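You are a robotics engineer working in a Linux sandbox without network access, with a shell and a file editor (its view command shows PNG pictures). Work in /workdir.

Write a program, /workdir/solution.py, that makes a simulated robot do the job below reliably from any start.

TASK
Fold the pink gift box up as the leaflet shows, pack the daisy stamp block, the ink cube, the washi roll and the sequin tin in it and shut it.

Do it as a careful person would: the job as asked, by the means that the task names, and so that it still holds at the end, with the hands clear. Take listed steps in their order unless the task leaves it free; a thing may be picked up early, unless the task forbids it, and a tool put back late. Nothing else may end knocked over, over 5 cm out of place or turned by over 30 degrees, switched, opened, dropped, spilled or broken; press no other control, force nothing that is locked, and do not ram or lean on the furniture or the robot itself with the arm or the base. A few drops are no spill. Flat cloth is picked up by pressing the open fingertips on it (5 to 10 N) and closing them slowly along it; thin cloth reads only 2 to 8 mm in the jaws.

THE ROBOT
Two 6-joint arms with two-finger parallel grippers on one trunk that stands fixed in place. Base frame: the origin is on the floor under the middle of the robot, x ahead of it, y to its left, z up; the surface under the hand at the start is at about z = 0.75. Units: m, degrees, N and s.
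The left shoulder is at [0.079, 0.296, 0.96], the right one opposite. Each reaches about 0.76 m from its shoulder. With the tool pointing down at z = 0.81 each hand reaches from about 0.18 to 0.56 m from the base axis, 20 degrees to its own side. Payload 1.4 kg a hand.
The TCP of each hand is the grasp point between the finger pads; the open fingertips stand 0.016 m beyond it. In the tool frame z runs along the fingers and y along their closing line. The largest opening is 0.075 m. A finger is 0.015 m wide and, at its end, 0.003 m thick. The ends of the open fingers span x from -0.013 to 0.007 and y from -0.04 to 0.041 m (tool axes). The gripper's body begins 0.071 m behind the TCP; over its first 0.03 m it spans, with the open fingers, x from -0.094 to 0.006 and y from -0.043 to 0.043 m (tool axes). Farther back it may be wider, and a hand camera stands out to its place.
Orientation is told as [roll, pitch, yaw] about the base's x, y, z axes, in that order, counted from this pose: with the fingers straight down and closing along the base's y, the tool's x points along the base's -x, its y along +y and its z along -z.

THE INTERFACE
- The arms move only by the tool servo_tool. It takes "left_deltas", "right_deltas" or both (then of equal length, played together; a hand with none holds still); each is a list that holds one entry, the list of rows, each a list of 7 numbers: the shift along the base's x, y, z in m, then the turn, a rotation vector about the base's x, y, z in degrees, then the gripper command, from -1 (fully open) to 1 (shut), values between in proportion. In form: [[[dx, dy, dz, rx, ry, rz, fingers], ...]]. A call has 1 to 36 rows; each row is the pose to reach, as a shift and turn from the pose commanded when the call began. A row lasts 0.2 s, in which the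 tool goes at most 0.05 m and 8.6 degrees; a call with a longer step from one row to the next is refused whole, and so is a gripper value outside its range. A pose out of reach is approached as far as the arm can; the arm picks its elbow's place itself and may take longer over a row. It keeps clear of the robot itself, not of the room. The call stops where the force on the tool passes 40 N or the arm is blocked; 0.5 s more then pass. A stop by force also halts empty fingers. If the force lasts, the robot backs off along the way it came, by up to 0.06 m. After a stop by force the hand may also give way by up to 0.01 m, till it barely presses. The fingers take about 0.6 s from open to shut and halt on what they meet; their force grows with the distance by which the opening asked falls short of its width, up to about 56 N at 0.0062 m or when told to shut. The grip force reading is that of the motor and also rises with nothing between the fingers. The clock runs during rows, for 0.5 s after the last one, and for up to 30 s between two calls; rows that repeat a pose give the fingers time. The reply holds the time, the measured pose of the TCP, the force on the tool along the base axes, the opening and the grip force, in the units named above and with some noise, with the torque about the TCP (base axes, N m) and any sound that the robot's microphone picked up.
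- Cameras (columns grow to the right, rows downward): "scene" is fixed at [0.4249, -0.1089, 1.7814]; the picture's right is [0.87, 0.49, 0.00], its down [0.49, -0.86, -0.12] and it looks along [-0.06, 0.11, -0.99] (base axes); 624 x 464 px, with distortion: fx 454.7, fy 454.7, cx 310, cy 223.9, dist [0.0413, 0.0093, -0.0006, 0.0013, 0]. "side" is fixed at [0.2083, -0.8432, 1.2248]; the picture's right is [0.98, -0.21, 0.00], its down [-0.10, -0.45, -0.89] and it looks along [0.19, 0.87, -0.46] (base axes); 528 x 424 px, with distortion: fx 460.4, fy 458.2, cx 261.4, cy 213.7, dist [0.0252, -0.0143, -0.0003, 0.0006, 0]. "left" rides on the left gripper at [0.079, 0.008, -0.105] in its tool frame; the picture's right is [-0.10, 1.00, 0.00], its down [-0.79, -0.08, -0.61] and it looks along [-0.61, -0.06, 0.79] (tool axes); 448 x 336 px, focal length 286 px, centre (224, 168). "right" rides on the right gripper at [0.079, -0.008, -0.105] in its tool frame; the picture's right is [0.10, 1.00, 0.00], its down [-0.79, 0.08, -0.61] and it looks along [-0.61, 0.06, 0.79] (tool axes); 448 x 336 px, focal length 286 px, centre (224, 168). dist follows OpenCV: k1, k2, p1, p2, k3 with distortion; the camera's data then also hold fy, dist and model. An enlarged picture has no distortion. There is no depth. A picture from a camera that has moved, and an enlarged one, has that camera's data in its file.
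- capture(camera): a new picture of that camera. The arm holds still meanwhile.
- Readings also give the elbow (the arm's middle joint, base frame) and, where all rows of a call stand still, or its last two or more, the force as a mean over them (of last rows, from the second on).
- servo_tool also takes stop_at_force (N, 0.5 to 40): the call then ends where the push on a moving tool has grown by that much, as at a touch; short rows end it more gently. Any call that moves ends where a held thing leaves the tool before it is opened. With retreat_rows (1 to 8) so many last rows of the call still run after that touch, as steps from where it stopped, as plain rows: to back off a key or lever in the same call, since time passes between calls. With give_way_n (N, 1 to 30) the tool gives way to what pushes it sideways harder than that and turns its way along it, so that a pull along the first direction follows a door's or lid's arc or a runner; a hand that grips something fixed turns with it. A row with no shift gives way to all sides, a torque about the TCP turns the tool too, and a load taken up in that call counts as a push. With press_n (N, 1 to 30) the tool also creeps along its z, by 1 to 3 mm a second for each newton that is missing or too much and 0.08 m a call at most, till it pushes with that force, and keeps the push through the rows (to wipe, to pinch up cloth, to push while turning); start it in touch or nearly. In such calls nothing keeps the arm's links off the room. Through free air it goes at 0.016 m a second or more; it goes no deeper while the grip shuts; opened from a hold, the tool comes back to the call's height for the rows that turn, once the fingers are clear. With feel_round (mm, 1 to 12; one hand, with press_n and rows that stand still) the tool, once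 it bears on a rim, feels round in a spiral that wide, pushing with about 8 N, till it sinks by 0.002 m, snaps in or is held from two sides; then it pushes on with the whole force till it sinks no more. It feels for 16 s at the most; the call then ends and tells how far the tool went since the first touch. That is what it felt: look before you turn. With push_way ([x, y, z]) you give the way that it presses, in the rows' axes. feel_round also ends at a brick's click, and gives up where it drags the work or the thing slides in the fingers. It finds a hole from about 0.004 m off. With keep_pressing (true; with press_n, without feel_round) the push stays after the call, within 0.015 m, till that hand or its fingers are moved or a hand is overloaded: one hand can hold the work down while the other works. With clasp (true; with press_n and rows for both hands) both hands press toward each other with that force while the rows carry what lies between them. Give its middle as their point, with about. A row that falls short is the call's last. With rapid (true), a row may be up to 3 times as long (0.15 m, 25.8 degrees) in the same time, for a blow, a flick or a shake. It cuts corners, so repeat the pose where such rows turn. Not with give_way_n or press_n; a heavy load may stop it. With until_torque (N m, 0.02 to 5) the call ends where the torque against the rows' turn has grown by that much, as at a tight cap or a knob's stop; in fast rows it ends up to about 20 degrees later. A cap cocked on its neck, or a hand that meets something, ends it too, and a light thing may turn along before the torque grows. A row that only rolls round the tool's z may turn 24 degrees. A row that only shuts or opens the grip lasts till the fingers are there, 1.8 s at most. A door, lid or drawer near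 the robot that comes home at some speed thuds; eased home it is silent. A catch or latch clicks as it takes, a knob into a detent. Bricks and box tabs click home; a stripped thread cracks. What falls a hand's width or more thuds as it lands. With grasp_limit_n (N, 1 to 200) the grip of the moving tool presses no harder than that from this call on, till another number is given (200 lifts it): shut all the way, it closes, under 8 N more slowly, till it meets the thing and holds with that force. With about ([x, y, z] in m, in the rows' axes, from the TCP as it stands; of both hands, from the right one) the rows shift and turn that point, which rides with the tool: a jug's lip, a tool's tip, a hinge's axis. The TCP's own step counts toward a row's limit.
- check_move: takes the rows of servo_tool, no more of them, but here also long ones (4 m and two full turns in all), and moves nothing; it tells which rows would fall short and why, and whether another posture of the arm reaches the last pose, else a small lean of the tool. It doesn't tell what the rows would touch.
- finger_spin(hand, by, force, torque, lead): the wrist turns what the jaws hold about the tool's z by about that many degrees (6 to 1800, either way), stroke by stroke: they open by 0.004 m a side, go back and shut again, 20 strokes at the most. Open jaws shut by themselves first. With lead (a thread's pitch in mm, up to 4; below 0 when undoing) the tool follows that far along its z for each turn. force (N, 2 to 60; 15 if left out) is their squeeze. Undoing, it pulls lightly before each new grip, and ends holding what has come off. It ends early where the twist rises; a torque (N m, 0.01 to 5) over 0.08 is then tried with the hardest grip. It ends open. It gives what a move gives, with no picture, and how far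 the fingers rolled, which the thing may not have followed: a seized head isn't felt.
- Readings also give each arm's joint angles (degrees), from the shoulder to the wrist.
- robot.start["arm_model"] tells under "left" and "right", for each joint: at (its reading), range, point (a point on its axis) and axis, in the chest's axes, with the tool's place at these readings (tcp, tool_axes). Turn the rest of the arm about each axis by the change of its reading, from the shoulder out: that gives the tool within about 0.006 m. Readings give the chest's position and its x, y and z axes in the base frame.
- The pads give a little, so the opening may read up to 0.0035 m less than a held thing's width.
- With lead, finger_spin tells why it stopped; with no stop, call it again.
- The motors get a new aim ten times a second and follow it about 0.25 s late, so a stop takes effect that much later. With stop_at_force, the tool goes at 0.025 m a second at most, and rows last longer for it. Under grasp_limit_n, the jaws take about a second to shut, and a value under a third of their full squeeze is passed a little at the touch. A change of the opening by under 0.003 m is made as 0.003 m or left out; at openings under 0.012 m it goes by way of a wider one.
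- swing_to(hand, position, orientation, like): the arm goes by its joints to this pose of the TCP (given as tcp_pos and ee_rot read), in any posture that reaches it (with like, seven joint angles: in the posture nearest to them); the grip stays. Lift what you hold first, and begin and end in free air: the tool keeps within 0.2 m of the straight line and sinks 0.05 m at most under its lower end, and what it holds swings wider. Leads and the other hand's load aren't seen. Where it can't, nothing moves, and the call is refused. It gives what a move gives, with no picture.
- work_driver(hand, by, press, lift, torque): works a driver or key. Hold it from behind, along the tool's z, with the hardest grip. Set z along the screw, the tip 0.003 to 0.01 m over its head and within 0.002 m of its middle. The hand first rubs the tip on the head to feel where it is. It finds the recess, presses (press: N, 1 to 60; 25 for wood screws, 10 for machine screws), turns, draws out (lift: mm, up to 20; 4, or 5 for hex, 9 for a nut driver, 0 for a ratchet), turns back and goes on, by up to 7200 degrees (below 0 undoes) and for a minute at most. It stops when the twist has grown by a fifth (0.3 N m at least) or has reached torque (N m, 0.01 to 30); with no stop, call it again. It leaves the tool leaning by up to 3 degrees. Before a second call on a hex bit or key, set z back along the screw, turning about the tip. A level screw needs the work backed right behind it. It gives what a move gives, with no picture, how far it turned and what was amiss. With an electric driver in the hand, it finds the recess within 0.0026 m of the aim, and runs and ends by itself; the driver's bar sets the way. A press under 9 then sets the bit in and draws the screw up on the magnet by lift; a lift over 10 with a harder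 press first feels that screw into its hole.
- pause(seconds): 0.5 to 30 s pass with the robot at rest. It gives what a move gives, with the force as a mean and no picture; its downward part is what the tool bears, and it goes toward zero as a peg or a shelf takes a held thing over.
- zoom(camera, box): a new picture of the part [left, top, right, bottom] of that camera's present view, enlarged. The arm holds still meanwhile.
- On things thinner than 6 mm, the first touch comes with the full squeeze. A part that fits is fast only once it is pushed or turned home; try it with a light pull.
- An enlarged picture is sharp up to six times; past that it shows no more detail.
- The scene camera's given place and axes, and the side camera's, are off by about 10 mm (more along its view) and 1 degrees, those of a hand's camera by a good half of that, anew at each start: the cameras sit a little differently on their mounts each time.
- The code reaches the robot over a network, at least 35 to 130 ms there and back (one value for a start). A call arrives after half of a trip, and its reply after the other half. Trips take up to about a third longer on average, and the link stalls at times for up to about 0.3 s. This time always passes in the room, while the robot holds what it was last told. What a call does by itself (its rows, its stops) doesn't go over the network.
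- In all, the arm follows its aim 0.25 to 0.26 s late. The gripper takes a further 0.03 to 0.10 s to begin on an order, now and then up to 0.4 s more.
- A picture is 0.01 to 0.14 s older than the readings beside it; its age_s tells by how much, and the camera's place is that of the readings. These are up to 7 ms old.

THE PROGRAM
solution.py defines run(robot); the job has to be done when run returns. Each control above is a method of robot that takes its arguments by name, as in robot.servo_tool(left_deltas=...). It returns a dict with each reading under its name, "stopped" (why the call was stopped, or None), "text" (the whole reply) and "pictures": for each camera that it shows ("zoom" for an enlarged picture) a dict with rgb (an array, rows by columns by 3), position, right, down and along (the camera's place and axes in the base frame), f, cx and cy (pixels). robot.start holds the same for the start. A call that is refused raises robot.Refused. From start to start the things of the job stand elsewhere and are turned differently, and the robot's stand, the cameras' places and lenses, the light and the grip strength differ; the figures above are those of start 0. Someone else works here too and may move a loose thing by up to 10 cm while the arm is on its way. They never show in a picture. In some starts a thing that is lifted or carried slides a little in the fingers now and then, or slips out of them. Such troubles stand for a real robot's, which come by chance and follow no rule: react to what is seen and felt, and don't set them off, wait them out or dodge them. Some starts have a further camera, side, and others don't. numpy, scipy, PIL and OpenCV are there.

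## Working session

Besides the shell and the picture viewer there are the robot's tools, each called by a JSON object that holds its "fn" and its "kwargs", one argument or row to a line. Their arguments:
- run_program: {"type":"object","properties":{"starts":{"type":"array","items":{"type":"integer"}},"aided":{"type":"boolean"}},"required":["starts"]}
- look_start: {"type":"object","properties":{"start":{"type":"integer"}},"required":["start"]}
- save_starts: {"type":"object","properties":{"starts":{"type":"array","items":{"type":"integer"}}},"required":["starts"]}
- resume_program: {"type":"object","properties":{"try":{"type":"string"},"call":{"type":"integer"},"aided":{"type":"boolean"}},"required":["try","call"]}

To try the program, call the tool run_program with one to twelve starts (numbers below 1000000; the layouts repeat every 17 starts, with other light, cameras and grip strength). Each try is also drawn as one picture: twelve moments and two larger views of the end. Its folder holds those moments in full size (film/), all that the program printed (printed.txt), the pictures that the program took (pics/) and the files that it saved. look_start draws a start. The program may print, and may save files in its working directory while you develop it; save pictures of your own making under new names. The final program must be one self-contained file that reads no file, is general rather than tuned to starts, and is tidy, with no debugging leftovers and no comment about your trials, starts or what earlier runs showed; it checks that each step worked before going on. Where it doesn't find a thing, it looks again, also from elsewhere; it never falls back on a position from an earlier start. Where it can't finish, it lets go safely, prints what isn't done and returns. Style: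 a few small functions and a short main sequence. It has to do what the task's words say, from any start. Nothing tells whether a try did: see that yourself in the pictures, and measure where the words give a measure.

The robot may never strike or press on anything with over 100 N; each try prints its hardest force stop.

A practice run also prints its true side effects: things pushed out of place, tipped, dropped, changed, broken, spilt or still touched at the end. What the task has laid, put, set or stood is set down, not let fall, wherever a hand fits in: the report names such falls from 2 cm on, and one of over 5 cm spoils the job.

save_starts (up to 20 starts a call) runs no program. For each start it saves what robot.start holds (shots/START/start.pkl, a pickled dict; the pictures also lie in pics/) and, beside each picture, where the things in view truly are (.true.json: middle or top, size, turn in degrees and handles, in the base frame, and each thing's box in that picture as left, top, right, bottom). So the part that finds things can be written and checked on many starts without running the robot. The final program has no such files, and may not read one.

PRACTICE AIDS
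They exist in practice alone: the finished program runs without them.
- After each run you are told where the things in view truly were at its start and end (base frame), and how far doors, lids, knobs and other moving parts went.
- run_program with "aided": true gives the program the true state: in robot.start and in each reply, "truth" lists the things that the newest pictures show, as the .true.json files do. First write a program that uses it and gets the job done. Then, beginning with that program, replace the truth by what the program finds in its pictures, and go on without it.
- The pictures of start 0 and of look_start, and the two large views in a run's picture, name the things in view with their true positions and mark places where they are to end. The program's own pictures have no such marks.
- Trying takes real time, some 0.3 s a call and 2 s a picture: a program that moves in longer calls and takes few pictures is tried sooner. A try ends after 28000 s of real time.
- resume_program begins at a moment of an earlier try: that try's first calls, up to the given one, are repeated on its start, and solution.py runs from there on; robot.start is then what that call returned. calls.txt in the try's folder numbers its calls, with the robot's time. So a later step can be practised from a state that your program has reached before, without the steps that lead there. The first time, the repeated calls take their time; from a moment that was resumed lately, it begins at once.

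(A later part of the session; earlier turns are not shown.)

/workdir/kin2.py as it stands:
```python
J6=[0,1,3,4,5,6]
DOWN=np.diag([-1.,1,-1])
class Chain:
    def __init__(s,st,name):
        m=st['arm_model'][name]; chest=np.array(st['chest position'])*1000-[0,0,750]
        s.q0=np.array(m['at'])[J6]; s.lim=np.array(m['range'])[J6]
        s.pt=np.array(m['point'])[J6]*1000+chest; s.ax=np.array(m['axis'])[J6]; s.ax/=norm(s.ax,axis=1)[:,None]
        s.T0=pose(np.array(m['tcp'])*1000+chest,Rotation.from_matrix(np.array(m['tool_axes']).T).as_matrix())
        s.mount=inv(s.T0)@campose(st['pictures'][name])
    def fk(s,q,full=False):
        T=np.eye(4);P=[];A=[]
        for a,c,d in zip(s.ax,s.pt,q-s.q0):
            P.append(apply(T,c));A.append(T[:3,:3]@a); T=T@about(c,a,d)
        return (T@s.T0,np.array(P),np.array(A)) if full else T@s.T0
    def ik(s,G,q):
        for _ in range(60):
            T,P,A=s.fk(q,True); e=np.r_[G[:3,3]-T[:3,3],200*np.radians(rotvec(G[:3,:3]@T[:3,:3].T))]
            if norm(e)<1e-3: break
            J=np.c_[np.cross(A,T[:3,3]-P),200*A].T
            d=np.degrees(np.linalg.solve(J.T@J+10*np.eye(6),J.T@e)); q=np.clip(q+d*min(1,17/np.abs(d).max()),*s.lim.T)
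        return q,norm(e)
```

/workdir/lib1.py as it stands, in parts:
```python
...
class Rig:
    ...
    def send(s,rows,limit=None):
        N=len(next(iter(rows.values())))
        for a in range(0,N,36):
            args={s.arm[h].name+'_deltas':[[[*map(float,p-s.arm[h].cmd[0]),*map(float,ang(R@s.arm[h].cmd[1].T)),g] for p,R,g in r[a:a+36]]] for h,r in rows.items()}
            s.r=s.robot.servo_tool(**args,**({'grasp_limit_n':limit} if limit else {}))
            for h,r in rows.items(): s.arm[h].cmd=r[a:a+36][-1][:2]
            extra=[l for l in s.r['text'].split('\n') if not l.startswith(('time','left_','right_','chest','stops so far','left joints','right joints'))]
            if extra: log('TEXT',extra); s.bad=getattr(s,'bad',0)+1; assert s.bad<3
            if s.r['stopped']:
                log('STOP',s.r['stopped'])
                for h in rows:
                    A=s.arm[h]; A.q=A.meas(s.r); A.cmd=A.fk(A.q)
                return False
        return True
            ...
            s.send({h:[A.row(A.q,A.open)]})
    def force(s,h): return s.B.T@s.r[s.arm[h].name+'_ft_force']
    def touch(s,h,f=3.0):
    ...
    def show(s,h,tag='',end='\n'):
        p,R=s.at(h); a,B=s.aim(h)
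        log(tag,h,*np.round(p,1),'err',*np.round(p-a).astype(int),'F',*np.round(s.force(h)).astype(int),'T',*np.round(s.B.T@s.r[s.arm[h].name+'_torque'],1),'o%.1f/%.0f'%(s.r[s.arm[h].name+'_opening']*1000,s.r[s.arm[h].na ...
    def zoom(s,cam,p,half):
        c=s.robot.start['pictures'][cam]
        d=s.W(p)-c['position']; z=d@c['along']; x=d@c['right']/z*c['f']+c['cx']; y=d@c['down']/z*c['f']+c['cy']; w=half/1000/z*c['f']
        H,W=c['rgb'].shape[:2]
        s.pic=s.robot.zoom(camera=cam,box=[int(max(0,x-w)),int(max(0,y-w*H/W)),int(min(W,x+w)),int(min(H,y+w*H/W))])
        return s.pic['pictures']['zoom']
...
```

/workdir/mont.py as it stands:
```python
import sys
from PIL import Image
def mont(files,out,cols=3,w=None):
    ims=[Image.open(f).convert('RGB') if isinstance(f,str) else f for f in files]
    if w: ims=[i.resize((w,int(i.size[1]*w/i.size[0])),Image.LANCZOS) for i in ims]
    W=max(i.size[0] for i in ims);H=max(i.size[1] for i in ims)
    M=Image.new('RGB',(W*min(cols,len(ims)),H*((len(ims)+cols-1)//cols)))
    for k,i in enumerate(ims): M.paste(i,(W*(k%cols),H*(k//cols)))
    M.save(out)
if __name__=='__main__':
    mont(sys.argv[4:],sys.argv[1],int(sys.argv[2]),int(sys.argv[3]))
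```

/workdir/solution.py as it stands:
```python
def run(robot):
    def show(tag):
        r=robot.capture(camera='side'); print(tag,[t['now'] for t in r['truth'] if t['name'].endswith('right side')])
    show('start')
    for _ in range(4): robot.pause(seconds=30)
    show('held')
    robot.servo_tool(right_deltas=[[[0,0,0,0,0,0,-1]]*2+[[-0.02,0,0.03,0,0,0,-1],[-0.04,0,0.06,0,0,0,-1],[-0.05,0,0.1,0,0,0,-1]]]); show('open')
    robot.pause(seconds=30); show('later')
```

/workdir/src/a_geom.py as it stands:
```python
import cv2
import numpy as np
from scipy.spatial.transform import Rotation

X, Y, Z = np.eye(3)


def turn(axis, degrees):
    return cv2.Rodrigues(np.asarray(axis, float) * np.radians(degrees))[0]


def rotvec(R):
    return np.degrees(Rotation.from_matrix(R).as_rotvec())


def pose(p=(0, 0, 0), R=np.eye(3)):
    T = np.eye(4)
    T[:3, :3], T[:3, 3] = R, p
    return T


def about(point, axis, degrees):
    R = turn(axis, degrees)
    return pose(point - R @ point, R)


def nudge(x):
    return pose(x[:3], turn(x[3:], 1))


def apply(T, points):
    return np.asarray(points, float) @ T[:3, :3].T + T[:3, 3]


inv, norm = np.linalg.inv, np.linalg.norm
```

```bash
cd /workdir; for d in runs/01[89]* runs/02*; do echo $d $(stat -c %y $d/solution.py | cut -c12-19) $(ls -t --full-time $d/pics | sed -n '2p;$p' | awk '{print substr($7,1,8)}') $(stat -c %y $d/film.png | cut -c12-19) $(tail -1 $d/calls.txt); done; nproc; uptime
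```

```text
runs/018_start10 08:56:28 00:00:00 00:00:00 00:00:00 76 114.8 s servo_tool
runs/019_start10 09:00:20 00:00:00 00:00:00 00:00:00 66 150.7 s zoom
runs/020_start10 09:05:38 00:00:00 00:00:00 00:00:00 74 131.4 s zoom
runs/021_start10 09:08:26 00:00:00 00:00:00 00:00:00 34 51.9 s servo_tool
runs/022_start10 09:10:26 00:00:00 00:00:00 00:00:00 130 343.9 s capture
runs/022_start27 09:10:26 00:00:00 00:00:00 00:00:00 130 340.8 s capture
runs/023_start10 09:22:26 00:00:00 00:00:00 00:00:00 67 244.4 s capture
2
 09:27:12 up  1:27,  0 users,  load average: 0.00, 0.10, 0.09
```

```bash
cd /workdir && cat > /tmp/t6.py <<'E'
exec(open('/workdir/vis0.py').read()); exec(open('/workdir/kin2.py').read())
import pickle,json
np.set_printoptions(linewidth=200,suppress=True,precision=2)
for i in range(17):
    s=pickle.load(open(f'/workdir/shots/{i}/start.pkl','rb')); d={}
    for c in ('scene','side','left','right'):
        for t in json.load(open(f'/workdir/shots/{i}/pics/000_{c}.true.json'))['things']: d[t['name']]=t
    b=d['pink gift box']; o=d.get('order board'); l=d.get('gift box leaflet')
    print(i,s['chest position'],'box',b['centre'][:2],(b['yaw'])%360-180,'board',o and (o['centre'][:2],o['yaw']),'leaf',l and (l['centre'][:2],l['yaw']))
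K=Chain(s,'right')
print('max tilt toward -x, rows y, cols x',list(range(220,440,30)))
for y in range(50,-400,-50):
    row=[]
    for x in range(220,440,30):
        q=K.q0.copy(); best=-1
        for t in range(0,70,3):
            R=turn(Y,t)@turn(Z,90)@DOWN; q,e=K.ik(pose(np.array([x,y,0])-R@[0,-25,17],R),q)
            if e>0.5 or abs(q[3])>85: break
            best=t
        row.append(best)
    print(y,row)
E
python3 - < /tmp/t6.py
```

```text
0 [-0.0, 0.0002, 0.9599] box [0.388, -0.09] -20.0 board ([0.449, 0.248], -109.0) leaf None
1 [0.0001, -0.0, 0.96] box [0.393, -0.133] 15.0 board ([0.489, 0.24], -148.0) leaf None
2 [-0.0001, -0.0, 0.9601] box [0.389, -0.09] -31.0 board None leaf None
3 [0.0001, -0.0001, 0.9601] box [0.552, -0.21] -21.0 board ([0.484, 0.094], -49.0) leaf None
4 [-0.0003, 0.0, 0.96] box [0.431, -0.19] -39.0 board ([0.412, 0.119], 16.0) leaf None
5 [0.0002, 0.0, 0.9601] box [0.486, -0.206] -9.0 board None leaf None
6 [0.0001, -0.0001, 0.96] box [0.411, -0.119] 9.0 board ([0.409, 0.234], 61.0) leaf None
7 [0.0001, -0.0, 0.9599] box [0.435, -0.116] -8.0 board ([0.409, 0.212], -84.0) leaf None
8 [0.0001, -0.0, 0.96] box [0.367, -0.228] -1.0 board ([0.382, 0.104], -131.0) leaf None
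9 [0.0001, 0.0001, 0.9599] box [0.398, -0.153] 3.0 board ([0.453, 0.156], -92.0) leaf None
10 [-0.0001, 0.0002, 0.96] box [0.477, -0.131] -4.0 board ([0.38, 0.231], 105.0) leaf None
11 [0.0001, 0.0001, 0.96] box [0.488, -0.3] -12.0 board None leaf None
12 [0.0001, 0.0002, 0.96] box [0.429, -0.187] 10.0 board None leaf None
13 [0.0, -0.0001, 0.96] box [0.449, -0.085] -12.0 board ([0.377, 0.29], -30.0) leaf None
14 [0.0001, -0.0001, 0.96] box [0.51, -0.159] -14.0 board None leaf None
15 [-0.0, 0.0001, 0.9599] box [0.419, -0.158] -14.0 board ([0.366, 0.149], -109.0) leaf None
16 [-0.0, 0.0001, 0.9601] box [0.498, -0.231] -8.0 board ([0.478, 0.122], 147.0) leaf None
max tilt toward -x, rows y, cols x [220, 250, 280, 310, 340, 370, 400, 430]
50 [42, 36, 30, 24, 21, 15, 9, 3]
0 [48, 42, 36, 33, 27, 21, 18, 12]
-50 [51, 48, 42, 36, 33, 27, 24, 18]
-100 [54, 51, 45, 42, 36, 33, 27, 24]
-150 [57, 54, 48, 45, 39, 36, 30, 27]
-200 [60, 57, 51, 45, 42, 36, 33, 27]
-250 [63, 57, 54, 48, 42, 39, 33, 30]
-300 [63, 60, 54, 48, 45, 39, 36, 30]
-350 [66, 60, 54, 48, 45, 39, 36, 30]
```

```bash
cd /workdir && cat > /tmp/t7.py <<'E'
exec(open('/workdir/vis0.py').read()); exec(open('/workdir/kin2.py').read())
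import pickle
import numpy as np
np.set_printoptions(linewidth=200,suppress=True,precision=2)
for run in ('022_start10','022_start27'):
    st,_=pickle.load(open(f'/workdir/runs/{run}/cal.pkl','rb')); out=pickle.load(open(f'/tmp/{run}b.pkl','rb'))
    for h,name in(('R','right'),('L','left')):
        K=Chain(st,name); D=[]
        for hh,q,way,C,x,A,n in out:
            if hh!=h: continue
            qr=K.ik(C@inv(K.mount),np.degrees(q))[0]; T,P,Ax=K.fk(qr,True)
            lev=lambda pt:np.einsum('ij,ij->i',Ax,np.cross(pt-P,-Z))/1000
            l=lev(P[5]); f=np.array([.37,.31,.33,.8,.85,.8])+np.array([0,2.33,2.3,5,5,0])*np.abs(l)
            D.append((qr-np.degrees(q),way,f,l))
        D=np.array(D); print(run,h,'rms',D[:,0].std(0),'mean',D[:,0].mean(0))
        for j in range(6):
            e,w,f,l=D[:,:,j].T; A=np.c_[w,w*abs(l),l,1+0*l]; c=np.linalg.lstsq(A,e,rcond=1e-3)[0]
            print('  ',j,c,'res %.2f'%(e-A@c).std(),end='')
        print()
E
python3 - < /tmp/t7.py
```

```text
022_start10 R rms [0.16 0.38 0.48 0.32 0.17 0.23] mean [-0.05  0.07  0.17  0.1  -0.05 -0.05]
   0 [ 0.1   0.    0.   -0.05] res 0.13   1 [ 0.3  -0.58 -2.11  0.89] res 0.36   2 [-0.47  1.65  6.38 -1.3 ] res 0.45   3 [0.02 5.11 1.94 0.1 ] res 0.30   4 [  0.1  -12.99  11.83  -0.03] res 0.14   5 [-0.18  0.    0.   -0.11] res 0.15
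022_start10 L rms [0.09 0.35 0.59 0.34 0.18 0.22] mean [ 0.03  0.23  0.13 -0.01  0.04  0.03]
   0 [-0.02  0.    0.    0.03] res 0.08   1 [ 0.41 -1.09 -2.7   1.51] res 0.29   2 [ 1.23 -4.76  8.44 -2.17] res 0.54   3 [ 0.04 -1.46 -6.63  0.14] res 0.32   4 [ 0.07 -1.81  8.3   0.05] res 0.16   5 [-0.13  0.    0.    0.05] res 0.17
022_start27 R rms [0.17 0.35 0.39 0.25 0.19 0.32] mean [ 0.1   0.15  0.02  0.18 -0.01  0.04]
   0 [0.12 0.   0.   0.1 ] res 0.13   1 [-0.68  1.8   1.65 -0.54] res 0.33   2 [-0.98  4.65 -5.92  1.39] res 0.35   3 [0.12 2.34 7.64 0.22] res 0.20   4 [  0.12 -29.44   3.04   0.03] res 0.13   5 [-0.23  0.    0.   -0.04] res 0.24
022_start27 L rms [0.12 0.27 0.43 0.38 0.18 0.31] mean [ 0.03  0.33 -0.1   0.16 -0.02  0.09]
   0 [-0.06  0.    0.    0.04] res 0.10   1 [-0.13  0.1   1.21 -0.24] res 0.27   2 [ 1.49 -5.54 -0.69  0.04] res 0.42   3 [-0.01  3.92  1.68  0.16] res 0.37   4 [-0.01  2.81 10.24 -0.02] res 0.15   5 [-0.23  0.    0.    0.12] res 0.21
```

```bash
cd /workdir && cat > src/a_geom.py <<'E'
"""Fold the pink gift box, pack the four craft things in it and shut it.

Lengths are in mm, angles in degrees, forces in N. The world frame is the robot's
base frame lifted to the table top.
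"""
import cv2
import numpy as np
from numpy.linalg import inv, norm
from scipy.spatial.transform import Rotation

X, Y, Z = np.eye(3)
DOWN = np.diag([-1.0, 1.0, -1.0])


class Stuck(Exception):
    """A step cannot be carried out."""


# ---------------------------------------------------------------- geometry

def world(metres):
    return np.array(metres) * 1000 - 750 * Z


def turn(axis, degrees):
    return cv2.Rodrigues(np.asarray(axis, float) * np.radians(degrees))[0]


def rotvec(R):
    return np.degrees(Rotation.from_matrix(R).as_rotvec())


def pose(at=(0, 0, 0), R=np.eye(3)):
    T = np.eye(4)
    T[:3, :3], T[:3, 3] = R, at
    return T


def about(point, axis, degrees):
    R = turn(axis, degrees)
    return pose(point - R @ point, R)


def nudge(x):
    return pose(x[:3], turn(x[3:], 1))


def between(A, B):
    """Shift and rotation vector that lead from pose A to pose B."""
    return np.r_[B[:3, 3] - A[:3, 3], rotvec(B[:3, :3] @ A[:3, :3].T)]


def advance(A, step):
    return pose(A[:3, 3] + step[:3], turn(step[3:], 1) @ A[:3, :3])


def apply(T, points):
    return np.asarray(points, float) @ T[:3, :3].T + T[:3, 3]


def sin(degrees):
    return np.sin(np.radians(degrees))


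def cos(degrees):
    return np.cos(np.radians(degrees))


def stated_pose(picture):
    axes = np.c_[picture["right"], picture["down"], picture["along"]]
    return pose(world(picture["position"]), Rotation.from_matrix(axes).as_matrix())
E
cat > src/b_arm.py <<'E'


# ---------------------------------------------------------------- the arms

JOINTS = [0, 1, 3, 4, 5, 6]
STIFFNESS = np.radians([80, 80, 80, 10, 10, 10]) * 1000  # N mm per degree
FRICTION = np.array([0.37, 0.31, 0.33, 0.8, 0.85, 0.9])  # degrees that a joint trails
FRICTION_PER_LEVER = np.array([0, 2.33, 2.3, 5, 5, 0]) / 1000
SAG_PER_LEVER = np.array([0, 2.5, 0, 9, 13, 0]) / 1000
BACKLASH = 0.11
# Spread of what is calibrated: joint zeros, joint gains, arm base, camera mount.
ERROR_SPREAD = np.r_[[1.5] * 3, [4] * 3, [0.5] * 6, [20] * 3, [1.5] * 3, 5, 5, 8, [0.5] * 3]
TIPS = pose((-3, 0, 17))


class Arm:
    """A soft arm, steered by where its fingertips truly are.

    Moves are given in `frame`. They lead the point between the fingertips or, with
    finger = 1 or -1, the tip on that side of the tool's y.
    """

    def __init__(self, robot, name):
        self.robot, self.name, self.reply = robot, name, robot.start
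        model, chest = robot.start["arm_model"][name], world(robot.start["chest position"])
        self.home, ranges, points, axes = (np.array(model[key])[JOINTS]
                                           for key in ("at", "range", "point", "axis"))
        self.low, self.high = ranges.T
        self.points, self.axes = points * 1000 + chest, axes / norm(axes, axis=1)[:, None]
        tool_axes = Rotation.from_matrix(np.transpose(model["tool_axes"])).as_matrix()
        self.tool = self.command = pose(np.array(model["tcp"]) * 1000 + chest, tool_axes)
        self.mount = inv(self.tool) @ stated_pose(robot.start["pictures"][name])
        self.errors, self.frame = np.zeros(len(ERROR_SPREAD)), np.eye(4)
        self.q, self.way, self.trim = self.home.copy(), np.zeros(6), np.zeros(6)
        self.gap, self.finger, self.push = 75.0, 0, np.zeros(3)
        self.rows, self.adrift = [], False

    def chain(self, q):
        """The TCP as the robot reads it, and each joint's place and axis."""
        T, points, axes = np.eye(4), [], []
        for point, axis, angle in zip(self.points, self.axes, q - self.home):
            points.append(apply(T, point))
            axes.append(T[:3, :3] @ axis)
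            T = T @ about(point, axis, angle)
        return T @ self.tool, np.array(points), np.array(axes)

    def torques(self, q, point, force):
        T, points, axes = self.chain(q)
        return (axes * np.cross(apply(T, point) - points, force)).sum(1)

    def true_tool(self, q, way=0, errors=None):
        e = self.errors if errors is None else errors
        slack = SAG_PER_LEVER * self.torques(q, (-44, 0, -120), -Z) - BACKLASH * way
        q = q + slack + e[:6] + e[6:12] * np.radians(q - self.home)
        return pose(400 * X) @ nudge(e[12:18]) @ pose(-400 * X) @ self.chain(q)[0]

    def true_camera(self, q, way, errors):
        return self.true_tool(q, way, errors) @ self.mount @ nudge(errors[18:])

    def solve(self, goal, q, true=True):
        """Joint readings that bring the TCP to the goal, and what is then missing."""
        margin = 3 if true else -3
        for _ in range(40):
            T, points, axes = self.chain(q)
            miss = between(self.true_tool(q) if true else T, goal) * [1, 1, 1, 2, 2, 2]
            if norm(miss) < 0.03:
                break
            J = np.c_[np.radians(np.cross(axes, T[:3, 3] - points)), 2 * axes].T
            for _ in range(2):
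                step = np.linalg.solve(J.T @ J + 0.003 * np.eye(6), J.T @ miss)
                J[:, np.where(step > 0, q >= self.high - margin, q <= self.low + margin)] = 0
            step /= max(1, abs(step).max() / 15)
            q = np.clip(q + step, self.low + margin, self.high - margin)
        return q, norm(miss)

    def read(self, key):
        return np.array(self.reply[f"{self.name}_{key}"])

    def joints(self):
        R = Rotation.from_euler("xyz", self.read("ee_rot"), degrees=True).as_matrix() @ DOWN
        return self.solve(pose(world(self.read("tcp_pos")), R), self.read("joint angles")[JOINTS], False)[0]

    def opening(self):
        return self.read("opening") * 1000

    def led(self):
        return TIPS @ pose(self.finger * self.gap / 2 * Y)

    def aim(self, q=None):
        return inv(self.frame) @ self.true_tool(self.q if q is None else q) @ self.led()

    def at(self):
        return self.aim(self.joints())[:3, 3]

    def queue(self, q, grip=None):
        """Add rows that lead the joints by their friction and by the push that is wanted."""
        self.way = np.clip(self.way + 12 * (q - self.q), -1, 1)
        self.trim *= np.exp(-abs(q - self.q) / 6)
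        self.q = q
        lead = self.friction() * self.way + self.trim
        lead += self.torques(q, self.led()[:3, 3], self.push) / STIFFNESS
        goal = self.chain(np.clip(q + lead, self.low + 1, self.high - 1))[0]
        last = self.rows[-1][0] if self.rows else self.command
        step = between(last, goal)
        n = int(max(norm(step[:3]) / 48, norm(step[3:]) / 8.2)) + 1
        fingers = np.clip(1 - (self.gap if grip is None else grip) / 37.5, -1, 1)
        self.rows += [(advance(last, step * (k + 1) / n), fingers) for k in range(n)]

    def friction(self):
        return FRICTION + FRICTION_PER_LEVER * abs(self.torques(self.q, (-44, 0, -131), -Z))

    def plan(self, at=None, R=None, gap=None, push=None, grip=None, pace=12, rows=1):
        """Queue a straight move; what is left out stays. `grip` is an opening asked short of `gap`."""
        first, gap0, push0 = self.aim(), self.gap, self.push
        step = between(first, pose(first[:3, 3] if at is None else at, first[:3, :3] if R is None else R))
        gap = gap0 if gap is None else gap
        push = push0 if push is None else self.frame[:3, :3] @ push
        n = int(np.ceil(max(rows, norm(step[:3]) / pace, norm(step[3:]) / min(pace / 2.5, 8),
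                            abs(gap - gap0) / min(pace, 20), norm(push - push0) / 4)))
        for t in np.arange(1, n + 1) / n:
            self.gap, self.push = gap0 + (gap - gap0) * t, push0 + (push - push0) * t
            q, miss = self.solve(self.frame @ advance(first, step * t) @ inv(self.led()), self.q)
            if miss > 2: log('IK short', self.name, round(miss), q)  #dev
            if miss > 15:
                raise Stuck(f"the {self.name} hand cannot reach")
            self.queue(q, grip)
        return self

    def play(self, squeeze=25):
        rows, self.rows = self.rows, []
        for first in range(0, len(rows), 36):
            part = rows[first:first + 36]
            deltas = [np.r_[between(self.command, T), fingers].tolist() for T, fingers in part]
            self.reply = self.robot.servo_tool(**{f"{self.name}_deltas": [deltas]}, grasp_limit_n=squeeze)
            self.command = part[-1][0]
            remarks(self.reply)  #dev
            if self.reply["stopped"] or "out of reach" in self.reply["text"]:
                self.q, self.push, self.way, self.trim = self.joints(), 0 * Z, np.zeros(6), np.zeros(6)
                self.command, self.adrift = self.chain(self.q)[0], True
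                raise Stuck(f"the {self.name} arm was held up")

    def go(self, *args, squeeze=25, **kwargs):
        self.plan(*args, **kwargs).play(squeeze)

    def settle(self, within=1.2):
        """Trim away what friction has left between the aim and the readings."""
        for _ in range(3):
            if norm(self.at() - self.aim()[:3, 3]) < within:
                break
            miss, friction = self.q - self.joints(), self.friction()
            held = friction * self.way + self.trim + miss
            off = abs(miss) > [0.05, 0.05, 0.07, 0.12, 0.15, 0.3]
            self.way = np.where(off, np.sign(miss), self.way)
            trim = np.where(held * self.way > 0.6 * friction, held, 0.85 * friction * self.way)
            self.trim = np.where(off, trim - friction * self.way, self.trim)
            self.go()

    def swing(self, q):
        """Queue a move through free air, joint by joint."""
        first = self.q
        n = int(abs(q - first).max() / 5) + 2
        for t in np.arange(1, n + 1) / n:
            self.queue(first + (q - first) * (0.5 - cos(180 * t) / 2))

    def raised(self, q, height):
        T = self.true_tool(q)
        return self.solve(pose(max(0, height - (T @ TIPS)[2, 3]) * Z) @ T, q)[0]

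    def travel(self, frame, at, R, gap, finger=0, height=100):
        """Rise, cross over at a safe height and come down to a pose in a new frame."""
        self.push = 0 * Z
        self.swing(self.raised(self.q, height))
        self.frame, self.gap, self.finger = frame, gap, finger
        q, miss = self.solve(frame @ pose(at, R) @ inv(self.led()), self.home)
        if miss > 15:
            raise Stuck(f"the {self.name} hand cannot reach")
        self.swing(self.raised(q, height))
        self.go(at, R, rows=2)

    def park(self):
        self.push = 0 * Z
        self.swing(self.raised(self.q, 200))
        self.gap = 75
        self.swing(np.array([-50, 10, 90, 75, 90, 0]))
        self.play()

    def touch(self):
        """Come down until the fingers bear, and take where they stand as the aim."""
        for _ in range(15):
            self.go(self.aim()[:3, 3] - 3 * Z)
            if self.read("ft_force")[2] > 2 and self.at()[2] - self.aim()[2, 3] > 4:
                self.q = self.joints()
                return
        raise Stuck("the fingers found nothing to bear on")
E
cat > src/c_box.py <<'E'


# ---------------------------------------------------------------- the box
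# In the box's frame x points to the side that is far from the robot, y to the front wall.

def mirrored(half):
    return half + [(-x, y) for x, y in half[::-1]]


def cut_pattern():
    """Each panel's parent, the way it sticks out, its crease's place that way, its outline."""
    panels = {
        "base": (None, Y, 0, mirrored([(96.5, -86.5), (96.5, 86.5)])),
        "front": ("base", Y, 86.5, mirrored([(97.7, 86.5), (97.7, 134.7)])),
        "top": ("front", Y, 134.7, mirrored([(93.5, 134.7), (93.5, 141.3)])),
        "inner": ("top", Y, 141.3, mirrored([(93.5, 141.3), (91, 186.5), (70, 186.5),
                                             (70, 189.3), (36, 189.3), (36, 186.5)])),
        "back": ("base", -Y, 86.5, mirrored([(96.5, -134.7), (96.5, -86.5)])),
        "lid": ("back", -Y, 134.7, mirrored([(92.3, -297.5), (92.3, -134.7)])),
        "flap": ("lid", -Y, 297.5, mirrored([(76, -336.5), (87.5, -297.5)])),
    }
    for s, which in ((1, "far"), (-1, "near")):
        side = f"{which} side"
        for name, parent, out, crease, outline in (
                ("side", "base", s * X, 96.5, [(96.5, -83.3), (144.5, -83.3), (144.5, 83.3), (96.5, 83.3)]),
                ("front ear", side, Y, 83.3,
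                 [(99.5, 83.3), (142.6, 83.3), (142.6, 122), (133, 142.3), (99.5, 142.3)]),
                ("back ear", side, -Y, 83.3,
                 [(99.5, -138.3), (133, -138.3), (142.6, -119), (142.6, -83.3), (99.5, -83.3)]),
                ("wing", "lid", s * X, 92.3, [(92.3, -290), (132, -274.5), (132, -184), (125, -170),
                                              (116, -156), (105, -145.5), (92.3, -140)])):
            panels[f"{which} {name}"] = (parent, out, crease, [(s * x, y) for x, y in outline][::s])
    return panels


PANELS = cut_pattern()
SLOTS = [[(a, 77.5), (a, 81.7), (b, 81.7), (b, 77.5)] for a, b in ((35, 71.2), (-71.2, -35))]
HALF_CARD = 1.5


def inside(outline, points):
    a = np.array(outline)
    d, y = np.roll(a, -1, 0) - a, points[:, 1, None] - a[:, 1]
    crossed = ((y < 0) != (y < d[:, 1])) & (points[:, 0, None] < a[:, 0] + y * d[:, 0] / (d[:, 1] + 1e-9))
    return crossed.sum(1) % 2 == 1


def rim_points():
    """Points round all panels: place, outward normal, panel number, whether the edge is cut."""
    outlines = [panel[3] for panel in PANELS.values()]
    found = []
    for number, outline in [*enumerate(outlines), *((0, slot) for slot in SLOTS)]:
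        corners = np.c_[outline, np.zeros(len(outline))]
        for a, edge in zip(corners, np.roll(corners, -1, 0) - corners):
            n = int(norm(edge) / 4)
            found += [(a + edge * (k + 0.5) / n, np.cross(edge, Z) / norm(edge), number) for k in range(n)]
    points, normals, numbers = map(np.array, zip(*found))
    beyond = sum(inside(outline, points + 0.2 * normals).astype(int) for outline in outlines + SLOTS)
    return points, normals, numbers, beyond != 1


RIM, RIM_NORMAL, RIM_PANEL, RIM_CUT = rim_points()


def panel_poses(place, angles):
    poses = {None: place @ pose(HALF_CARD * Z)}
    for name, (parent, out, crease, _) in PANELS.items():
        poses[name] = poses[parent] @ about(crease * out, np.cross(out, Z), angles[name])
    return np.array([poses[name] for name in PANELS])
E
cat > src/d_eye.py <<'E'


# ---------------------------------------------------------------- seeing

class View:
    """A picture, with the place of its camera and maps for finding the card's edges."""

    def __init__(self, picture, camera):
        self.rgb, self.camera = picture["rgb"], camera
        self.focal, self.centre = picture["f"], np.array([picture["cx"], picture["cy"]])
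        r, g, b = cv2.GaussianBlur(self.rgb.astype(np.float32), (0, 0), 0.7).transpose(2, 0, 1)
        self.tint = 0.65 * r + 0.35 * b - g
        self.pink = self.tint / (g + 20)
        dark = cv2.morphologyEx(np.uint8(r < 62), cv2.MORPH_OPEN, np.ones((7, 7)))
        self.clear = 1 - cv2.dilate(dark, np.ones((9, 9))).astype(np.float32)

    def pixels(self, points):
        """Where points given in the camera's frame appear."""
        return points[..., :2] / np.maximum(points[..., 2:], 1) * self.focal + self.centre

    def nearest_edges(self, pixels, normals, reach):
        """How far along each normal the pink ends; nan where it does not."""
        t = np.arange(-reach - 3, reach + 3.1, 0.5)
        line = pixels[:, None] + normals[:, None] * t[:, None]
        tint, pink, clear = (sample(image, line) for image in (self.tint, self.pink, self.clear))
        drop = 1 - (0.6 * tint[:, 8:-4] + 0.4 * tint[:, 10:-2]) / np.maximum(tint[:, 2:-10], 1)
        slope = tint[:, 4:-8] - tint[:, 8:-4]
        good = (slope >= np.roll(slope, 1, 1)) & (slope > np.roll(slope, -1, 1)) & (slope > 2)
        good &= (pink[:, :-12] > 0.1) & (clear[:, 6:-6] + clear[:, 12:] > 1.99) & (drop > 0.3)
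        merit = good * (1 + np.minimum(drop, 0.8) - 0.5 * abs(t[6:-6]) / reach)
        near = merit.argmax(1)[:, None] + np.arange(3, 9)
        weight = np.take_along_axis(np.maximum(-np.diff(tint), 1e-6), near, 1)
        return np.where(good.any(1), (weight * t[near]).sum(1) / weight.sum(1) + 0.25, np.nan)


def sample(image, pixels):
    return cv2.remap(image, np.float32(pixels - 0.5), None, cv2.INTER_LINEAR)


def on_rim(poses, offset=0):
    """The rim points on the faces that the camera sees; poses and points are in its frame."""
    facing = -np.sign((poses[:, :3, 2] * poses[:, :3, 3]).sum(1))
    points = RIM + offset + HALF_CARD * facing[RIM_PANEL, None] * Z
    return np.einsum("nij,nj->ni", poses[RIM_PANEL, :3, :3], points) + poses[RIM_PANEL, :3, 3]


def card_depth(poses, points):
    """At what fraction of the way to each point the line of sight first meets card."""
    depth = np.full(len(points), np.inf)
    for back, panel in zip(inv(poses), PANELS.values()):
        rays = points @ back[:3, :3].T
        t = (np.sign(back[2, 3]) * HALF_CARD - back[2, 3]) / (rays[:, 2] + 1e-9)
        met = (t > 0) & inside(panel[3], back[:3, 3] + rays * t[:, None])
        depth[met] = np.minimum(depth, t)[met]
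    return depth


def measure_edges(view, poses, reach):
    """The rim points that should show as an edge: number, pixel, normal, offset of the edge seen."""
    points, outer = on_rim(poses), on_rim(poses, 4 * RIM_NORMAL)
    pixels = view.pixels(points)
    normals = (view.pixels(on_rim(poses, np.cross(Z, RIM_NORMAL))) - pixels) @ [[0, -1], [1, 0]]
    normals /= norm(normals, axis=1)[:, None] + 1e-9
    width = ((view.pixels(outer) - pixels) * normals).sum(1)
    normals *= np.sign(width)[:, None]
    cut_shows = RIM_CUT & (((outer - points) * points).sum(1) < -norm(points, axis=1))
    shown = (card_depth(poses, points) > 1 - 2 / norm(points, axis=1)) & (points[:, 2] > 30)
    shown &= (cut_shows | np.isinf(card_depth(poses, outer))) & (abs(width) > 0.5)
    shown = np.flatnonzero(shown & (sample(view.clear, pixels[None])[0] > 0.99))
    offsets = view.nearest_edges(pixels[shown], normals[shown], reach) if len(shown) else np.zeros(0)
    return shown, pixels[shown], normals[shown], offsets


def fit_edges(views, model, spread, x, reaches):
    """Fit x so that model(x), the panel poses in each view's frame, lies on the edges seen.

    Returns x, its remaining uncertainty, and the edges met less half of those missed.
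    """
    for reach in reaches:
        now, moved = model(x), [model(x + 0.01 * e) for e in np.eye(len(x))]
        J, offsets = [], []
        for k, view in enumerate(views):
            shown, pixels, normals, offset = measure_edges(view, now[k], reach)
            J.append([((view.pixels(on_rim(m[k])[shown]) - pixels) * normals).sum(1) * 100 for m in moved])
            offsets.append(offset)
        J, offsets, step = np.hstack(J).T, np.nan_to_num(np.hstack(offsets), nan=1e4), 0 * x
        for sharpness in range(2, 8):
            weight = (2 / reach / (1 + ((offsets - J @ step) * sharpness / reach) ** 2)) ** 2
            known = J.T @ (J * weight[:, None]) + np.diag(spread ** -2.0)
            step = np.linalg.solve(known, J.T @ (weight * offsets) - x / spread ** 2)
        x = x + step
    met = abs(offsets - J @ step) < 1.5
    return x, np.sqrt(np.diag(inv(known))), met.sum() - 0.5 * (~met).sum()


CELL = 4
GRID = np.stack(np.meshgrid(np.arange(0, 900, CELL), np.arange(-800, 600, CELL), [0], indexing="ij"), -1)[:, :, 0]


def from_above(view, image, height):
    return sample(image, view.pixels(apply(inv(view.camera), GRID + height * Z)))


class Bench:
    """The robot's arms and cameras, and what is known of the box."""

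    def __init__(self, robot):
        self.robot, self.left, self.right = robot, Arm(robot, "left"), Arm(robot, "right")
        self.scene, self.scene_fix = robot.start["pictures"]["scene"], np.eye(4)
        self.place, self.angles = np.eye(4), dict.fromkeys(PANELS, 0.0)

    def scene_view(self, points=None):
        """An undistorted picture from the scene camera, enlarged to the given points."""
        size = np.array(self.scene["rgb"].shape[1::-1])
        corners = np.array([0 * size, size])
        if points is not None:
            whole = View(self.scene, self.scene_fix @ stated_pose(self.scene))
            pixels = whole.pixels(apply(inv(whole.camera), points))
            corners = np.clip([pixels.min(0) - 25, pixels.max(0) + 25], [[0], [40]], [size - 40, size])
        picture = self.robot.zoom(camera="scene", box=corners.astype(int).ravel().tolist())["pictures"]["zoom"]
        return View(picture, self.scene_fix @ stated_pose(picture))

    def hand_view(self, arm):
        picture = self.robot.capture(camera=arm.name)["pictures"][arm.name]
        q = arm.solve(stated_pose(picture) @ inv(arm.mount), arm.q, False)[0]
        view = View(picture, arm.true_camera(q, arm.way, arm.errors))
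        view.posture = q, arm.way
        return view

    def look(self, arm, guesses=({},), loose=()):
        """Measure where the box lies and how far the guessed and the loose creases are folded."""
        views = [self.scene_view(on_rim(panel_poses(self.place, self.angles))), self.hand_view(arm)]
        names = [*guesses[0], *loose]
        spread = np.r_[20, 20, 8, [15] * len(names), [1.5] * 3, [0.3] * 3, 1, 1]
        keep('look', views=[(v.rgb, v.focal, v.centre, v.camera) for v in views], place=self.place, angles=dict(self.angles), guesses=guesses, loose=loose, truth=self.robot.truth)  #dev

        def unpack(x, guess):
            angles = {**self.angles, **guess}
            angles.update({name: angles[name] + change for name, change in zip(names, x[3:])})
            return self.place @ pose((x[0], x[1], 0), turn(Z, x[2])), angles

        def attempt(guess):
            def model(x):
                poses = panel_poses(*unpack(x, guess))
                return [inv(views[0].camera @ pose((*x[-2:], 0))) @ poses,
                        inv(views[1].camera @ nudge(x[-8:-2])) @ poses]
            return *fit_edges(views, model, spread, 0 * spread, (30, 20, 12, 7, 4, 3)), guess

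        x, doubt, score, guess = max(map(attempt, guesses), key=lambda result: result[2])
        if score < 60:
            raise Stuck("the box is not seen as it should be")
        self.place, self.angles = unpack(x, guess)
        report(self, names, score, x, doubt)  #dev


def find_blank(bench):
    """Find the flat blank from above, and true the scene camera up on it."""
    view = bench.scene_view()
    seen = np.float32(from_above(view, view.pink, 3) > 0.15)
    seen -= 0.5 * from_above(view, view.clear, 3)
    patch = GRID[:175, :175] - GRID[87, 87]
    matches = []
    for yaw in range(-180, 180, 4):
        points = patch.reshape(-1, 3) @ turn(Z, yaw)
        shape = np.any([inside(panel[3], points) for panel in PANELS.values()], 0)
        overlap = cv2.filter2D(seen, -1, np.float32(shape).reshape(175, 175), borderType=cv2.BORDER_CONSTANT)
        matches.append((overlap.max(), yaw, overlap.argmax()))
    _, yaw, cell = max(matches)
    rough = pose(GRID.reshape(-1, 3)[cell], turn(Z, yaw))
    view = bench.scene_view(apply(rough, RIM))

    def place(x):
        return rough @ pose((x[0], x[1], 0), turn(Z, x[2]))

    x, _, score = fit_edges([view], lambda x: [inv(view.camera @ nudge(x[3:])) @ panel_poses(place(x), bench.angles)],
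                            np.r_[50, 50, 20, 10, 10, 20, 1, 1, 0.5], np.zeros(9), (20, 12, 7, 4, 3, 3))
    log('blank', place(x)[:2, 3], yaw, x, score)  #dev
    if score < 150:
        raise Stuck("the flat box was not found")
    bench.place, bench.scene_fix = place(x), view.camera @ nudge(x[3:]) @ inv(view.camera) @ bench.scene_fix


def calibrate(bench, arm, postures):
    """Learn from views of the flat blank how far the arm's readings are off."""
    flat, views = panel_poses(bench.place, bench.angles), []

    def model(errors):
        return [inv(arm.true_camera(*view.posture, errors)) @ flat for view in views]

    for at, R in postures:
        arm.travel(np.eye(4), at, R, 75, height=90)
        views.append(bench.hand_view(arm))
        starts = [arm.errors]
        if len(views) == 1:
            starts = [np.r_[0, 0, 0, a, b, np.zeros(19)] for a in (-5, 0, 5) for b in (-4, 0, 4)]
        reaches = (40, 30, 20, 12, 7, 4, 3) if len(views) < 4 else (12, 6, 3)
        arm.errors, _, score = max((fit_edges(views, model, ERROR_SPREAD, x, reaches) for x in starts),
                                   key=lambda result: result[2])
        log('cal', arm.name, score, arm.errors)  #dev
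    keep('cal' + arm.name, views=[(v.rgb, v.posture) for v in views], errors=arm.errors, mount=arm.mount, place=bench.place)  #dev
E
cat > src/dev.py <<'E'
import pickle, time, base64, zlib, traceback
_log = open('log.txt', 'w'); _t0 = time.time(); _kept = [0]
np.set_printoptions(linewidth=220, suppress=True, precision=1)
def log(*a, **k): print(*a, file=_log, flush=True, **k)
def keep(name, **data):
    _kept[0] += 1
    if KEEP: pickle.dump(data, open('%s_%03d.pkl' % (name, _kept[0]), 'wb'))
def remarks(r):
    extra = [l for l in r['text'].split('\n') if not l.startswith(('time', 'left_', 'right_', 'chest', 'stops so far', 'left joints', 'right joints'))]
    if extra: log('TEXT', extra)
def short(n): return ''.join(w[0] for w in n.split()) if ' ' in n else n
def true_angles(robot):
    out = {}
    for t in robot.truth:
        if 'now' in t:
            n = t['name'].replace('pink gift box ', '').replace('right', 'near').replace('left', 'far').replace('lid ', '').replace(' wall', '').replace('wall ', '')
            out[n] = t['now']
    return out
def true_box(b):
    t = [t for t in b.robot.truth if t['name'] == 'pink gift box']
    if not t: return None
    T = pose(world(t[0]['centre']) - 1.5 * Z, turn(Z, t[0]['yaw'] - 180))
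    if not hasattr(b, 'to_mine'): b.to_mine = b.place @ inv(T)
    d = between(np.eye(4), inv(b.place) @ b.to_mine @ T)
    return np.r_[d[[0, 1, 2, 5]], t[0]['tilt']].round().astype(int)
def report(b, names, score, x, doubt):
    ta = true_angles(b.robot)
    log('  look', b.place[:2, 3].round(), round(rotvec(b.place[:3, :3])[2], 1), 'sc', int(score), 'off', true_box(b), ' '.join('%s %.0f(%s)' % (short(n), b.angles[n], ta.get(n, '?')) for n in names))
def show(b, arm, tag='', half=0, cam='side', at=None):
    p = arm.at(); F = arm.frame[:3, :3].T
    if half and PICS:
        c = b.robot.cams.get(cam) or b.robot.cams['scene']; cam = cam if cam in b.robot.cams else 'scene'
        d = apply(inv(stated_pose(c)), apply(arm.frame, p + 10 * Z if at is None else at)); x, y = d[:2] / d[2] * c['f'] + [c['cx'], c['cy']]; w = half / d[2] * c['f']; H, W = c['shape']
        try: b.robot.zoom(camera=cam, box=[int(max(0, x - w)), int(max(0, y - w * H / W)), int(min(W, x + w)), int(min(H, y + w * H / W))]); _kept[0] += 1; cv2.imwrite('s_%03d.png' % _kept[0], cv2.putText(b.robot.last['pictures']['zoom']['rgb'][..., ::-1].copy(), str(tag), (5, 35), 0, 1.2, (0, 255, 255), 2))
        except b.robot.Refused as e: log(e)
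    log(tag, arm.name[0], p.round().astype(int), 'e', (p - arm.aim()[:3, 3]).round().astype(int), 'F', (F @ arm.read('ft_force')).round().astype(int), 'Ty%.1f' % (F @ arm.read('torque'))[1], 'o%.0f/%.0f' % (arm.opening(), arm.read('grasp_force')),
        'box', true_box(b), ' '.join('%s:%.0f' % (short(k), v) for k, v in sorted(true_angles(b.robot).items()) if abs(v - b.robot.shown.get(k, 0)) > 0.9))
    b.robot.shown.update({k: v for k, v in true_angles(b.robot).items() if abs(v - b.robot.shown.get(k, 0)) > 0.9})
class Spy:
    def __init__(s, robot):
        s.r = robot; s.start = robot.start; s.Refused = robot.Refused; s.n = 0; s.truth = robot.start.get('truth', []); s.shown = {}
        s.cams = {k: {**{a: b for a, b in v.items() if a != 'rgb'}, 'shape': v['rgb'].shape[:2]} for k, v in robot.start.get('pictures', {}).items()}
    def __getattr__(s, k):
        def f(**a):
            s.n += 1; s.last = getattr(s.r, k)(**a); s.truth = s.last.get('truth') or s.truth; s.time = s.last.get('time', s.__dict__.get('time', 0)); return s.last
        return f
def save(b, i):
    arm = lambda a: {**a.__dict__, 'robot': None, 'reply': {k: v for k, v in a.reply.items() if k.startswith(('left', 'right'))}}
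    d = {**b.__dict__, 'robot': (b.robot.n, b.robot.cams), 'left': arm(b.left), 'right': arm(b.right), 'scene': {**b.scene, 'rgb': 0 * b.scene['rgb']}}
    open('ck_%d.txt' % i, 'w').write('%d\n' % b.robot.n + base64.b64encode(zlib.compress(pickle.dumps(d))).decode())
def run(robot):
    robot = Spy(robot)
    if STATE:
        d = pickle.loads(zlib.decompress(base64.b64decode(STATE))); b = Bench.__new__(Bench); b.__dict__.update(d); robot.n, robot.cams = d['robot']; b.robot = robot
        for h in ('left', 'right'): a = Arm.__new__(Arm); a.__dict__.update(d[h]); a.robot = robot; setattr(b, h, a)
    else: b = Bench(robot)
    for i, (name, step) in list(enumerate(STEPS))[FIRST:LAST + 1]:
        try: step(b)
        except Exception as e: log('FAILED', name, repr(e), traceback.format_exc()[-500:] if not isinstance(e, Stuck) else ''); break
        save(b, i + 1); log('== done', i, name, 'call', robot.n, 'sim', round(robot.time), 'real', round(time.time() - _t0))
E
cat > mk.py <<'E'
#!/usr/bin/env python3
"""mk.py first last [run]  : dev build ; mk.py final"""
import sys,glob,os
src=''.join(open(f).read() for f in sorted(glob.glob('/workdir/src/[a-z]_*.py')))
if sys.argv[1]=='final':
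    src=''.join(l for l in src.splitlines(True) if not l.rstrip().endswith('#dev'))
else:
    a,b=int(sys.argv[1]),int(sys.argv[2]); state=''
    if a:
        d=glob.glob(f'/workdir/runs/{sys.argv[3]}*')[0]; n,state=open(f'{d}/ck_{a}.txt').read().split('\n'); print('resume',os.path.basename(d),n)
    src+=f"\nFIRST,LAST,STATE,PICS,KEEP={a},{b},{state!r},{os.environ.get('PICS',1)},{os.environ.get('KEEP',1)}\n"+open('/workdir/src/dev.py').read()
compile(src,'solution.py','exec'); open('/workdir/solution.py','w').write(src)
E
chmod +x mk.py
cat > v.sh <<'E'
#!/bin/bash
# v.sh cols width [run]  : log + montage of s_*.png
d=$(ls -d /workdir/runs/${3}*|tail -1); echo $d; cat $d/log.txt; ls $d/s_*.png >/dev/null 2>&1 && python3 /workdir/mont.py /tmp/m0.png ${1:-6} ${2:-260} $d/s_*.png
exit 0
E
```

```text
(no output)
```

```bash
cd /workdir && sed -i 's|deltas = \[np.r_\[between(self.command, T), fingers\].tolist() for T, fingers in part\]|deltas = [np.r_[between(self.command, T) / [1e3, 1e3, 1e3, 1, 1, 1], fingers].tolist()\n                      for T, fingers in part]|' src/b_arm.py && cat > src/e_steps.py <<'E'


# ---------------------------------------------------------------- the job

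def viewpoints(bench, arm, targets):
    """Hand poses, varied in all joints, from which its camera looks at points of the blank."""
    for k, (out, sideways, spin) in enumerate([(10, 0, 0), (15, -20, 50), (20, 0, 90), (5, 25, 40),
                                               (-10, 0, 0), (15, 20, -50), (20, 0, -90), (5, -25, -40)]):
        target = apply(bench.place, (0, targets[k % len(targets)], 0))
        dx, dy, _ = target - arm.points[0]
        for more in range(0, 40, 5):
            R = turn(Z, np.degrees(np.arctan2(dy, dx))) @ turn(Y, -out - more) @ turn(X, sideways) @ turn(Z, spin) @ DOWN
            camera, sight = R @ (82, 0, -122) + 100 * Z, R @ (-0.5, 0, 0.87)
            at = target - camera + sight * camera[2] / sight[2] + 100 * Z
            if at[0] > 230 and arm.solve(pose(at, R) @ inv(TIPS), arm.home)[1] < 1:
                yield at, R
                break


def prepare(bench):
    bench.left.park()
    bench.right.park()
    find_blank(bench)
    true_box(bench)  #dev
    for arm, targets in ((bench.right, (-130, 60, 90)), (bench.left, (100, 130))):
        calibrate(bench, arm, viewpoints(bench, arm, targets))
        arm.park()


def photos(bench):
    arm = bench.right
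    c = stated_pose(bench.robot.cams['side'])[:3, 3]
    p = np.array([400, -330, 130]); d = p - c; az = np.degrees(np.arctan2(d[1], d[0])); el = np.degrees(np.arcsin(-d[2] / norm(d)))
    for spin, gap in ((0, 75), (0, 0), (-90, 0)):
        arm.travel(np.eye(4), p, turn(Z, az) @ turn(Y, el) @ turn(Z, spin) @ DOWN, gap); arm.go(rows=3)
        for half in (170, 45):
            show(bench, arm, 'photo', half, at=p - arm.aim()[:3, 2] * half * 0.55)
            keep('photo', pic=bench.robot.last['pictures']['zoom'], T=arm.aim(arm.joints()))


STEPS = [("prepare", prepare), ("photos", photos)]
E
./mk.py 0 1
```

```text
(no output)
```

{"fn": "run_program", "kwargs": {
  "starts": [9],
  "aided": true
}}

```text
start 9: the program ran to its end; ended at 120 s after 50 calls; force stops 0; side effects: none; picture: runs/024_start9/film.png
truly, at the start (base frame, m): pink gift box middle [0.398, -0.153, 0.751], turned -177.0 degrees; daisy stamp block middle [0.499, 0.195, 0.768], turned -88.0 degrees; pink gift box inside top [0.398, -0.155, 0.753], turned -177.0 degrees; ink cube middle [0.497, 0.115, 0.768], turned -98.0 degrees; washi roll middle [0.409, 0.198, 0.768], turned 88.0 degrees; sequin tin middle [0.407, 0.118, 0.767], turned -82.0 degrees; order board middle [0.453, 0.156, 0.754], turned -92.0 degrees; pink gift box right front ear middle [0.272, -0.047, 0.751], turned to -0.0 degrees (shut 90.0, open 0.0); pink gift box right side middle [0.278, -0.16, 0.751], turned to 0.0 degrees (shut 90.0, open 0.0); pink gift box front wall middle [0.392, -0.043, 0.751], turned to -0.0 degrees (shut 90.0, open 0.0); pink gift box wall top middle [0.391, -0.015, 0.751], turned to -0.0 degrees (shut 90.0, open 0.0); pink gift box inner wall middle [0.389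, 0.012, 0.751], turned to 0.0 degrees (shut 90.0, open 0.0); pink gift box right back ear middle [0.284, -0.27, 0.751], turned to 0.0 degrees (shut 90.0, open 0.0); pink gift box back wall middle [0.404, -0.264, 0.751], turned to -0.0 degrees (shut 90.0, open 0.0); pink gift box left front ear middle [0.513, -0.035, 0.751], turned to -0.0 degrees (shut 90.0, open 0.0); pink gift box left side middle [0.519, -0.147, 0.751], turned to 0.0 degrees (shut 90.0, open 0.0)
truly, at the end (base frame, m): pink gift box middle [0.398, -0.153, 0.751], turned -177.0 degrees; daisy stamp block middle [0.499, 0.195, 0.768], turned -88.0 degrees; pink gift box inside top [0.398, -0.155, 0.753], turned -177.0 degrees; ink cube middle [0.497, 0.115, 0.768], turned -98.0 degrees; washi roll middle [0.409, 0.198, 0.768], turned 88.0 degrees; sequin tin middle [0.407, 0.118, 0.767], turned -82.0 degrees; pink gift box lid middle [0.41, -0.369, 0.751], turned to 0.0 degrees (shut 90.0, open 0.0); pink gift box back wall middle [0.404, -0.264, 0.751], turned to -0.0 degrees (shut 90.0, open 0.0); pink gift box left lid wing middle [0.521, -0.366, 0.751], turned to 0.0 degrees (shut 90.0, open 0.0); pink gift box right lid wing middle [0.3, -0.378, 0.751], turned to 0.0 degrees (shut 90.0, open 0.0); pink gift box left back ear middle [0.524, -0.257, 0.751], turned to 0.0 degrees (shut 90.0, open 0.0); pink gift box right back ear middle [0.284, -0.27, 0.751], turned to 0.0 degrees (shut 90.0, open 0.0); pink gift box lid flap middle [0.415, -0.47, 0.751], turned to 0.0 degrees (shut 90.0, open 0.0); pink gift box left side middle [0.519, -0.147, 0.751], turned to 0.0 degrees (shut 90.0, open 0.0); pink gift box right side middle [0.278, -0.16, 0.751], turned to 0.0 degrees (shut 90.0, open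 0.0); pink gift box front wall middle [0.392, -0.043, 0.751], turned to -0.0 degrees (shut 90.0, open 0.0)
truly, parts that move: pink gift box right front ear turns from 90 (shut) to 0 (open) degrees: -0 at the start, -0 to -0 on the way, -0 at the end; pink gift box right side turns from 90 (shut) to 0 (open) degrees: 0 at the start, 0 to 0 on the way, 0 at the end; pink gift box front wall turns from 90 (shut) to 0 (open) degrees: -0 at the start, -0 to -0 on the way, -0 at the end; pink gift box wall top turns from 90 (shut) to 0 (open) degrees: -0 at the start, -0 to -0 on the way, -0 at the end; pink gift box inner wall turns from 90 (shut) to 0 (open) degrees: 0 at the start, 0 to 0 on the way, 0 at the end; pink gift box right back ear turns from 90 (shut) to 0 (open) degrees: 0 at the start, 0 to 0 on the way, 0 at the end; pink gift box back wall turns from 90 (shut) to 0 (open) degrees: -0 at the start, -0 to -0 on the way, -0 at the end; pink gift box left front ear turns from 90 (shut) to 0 (open) degrees: -0 at the start, -0 to -0 on the way, -0 at the end
```

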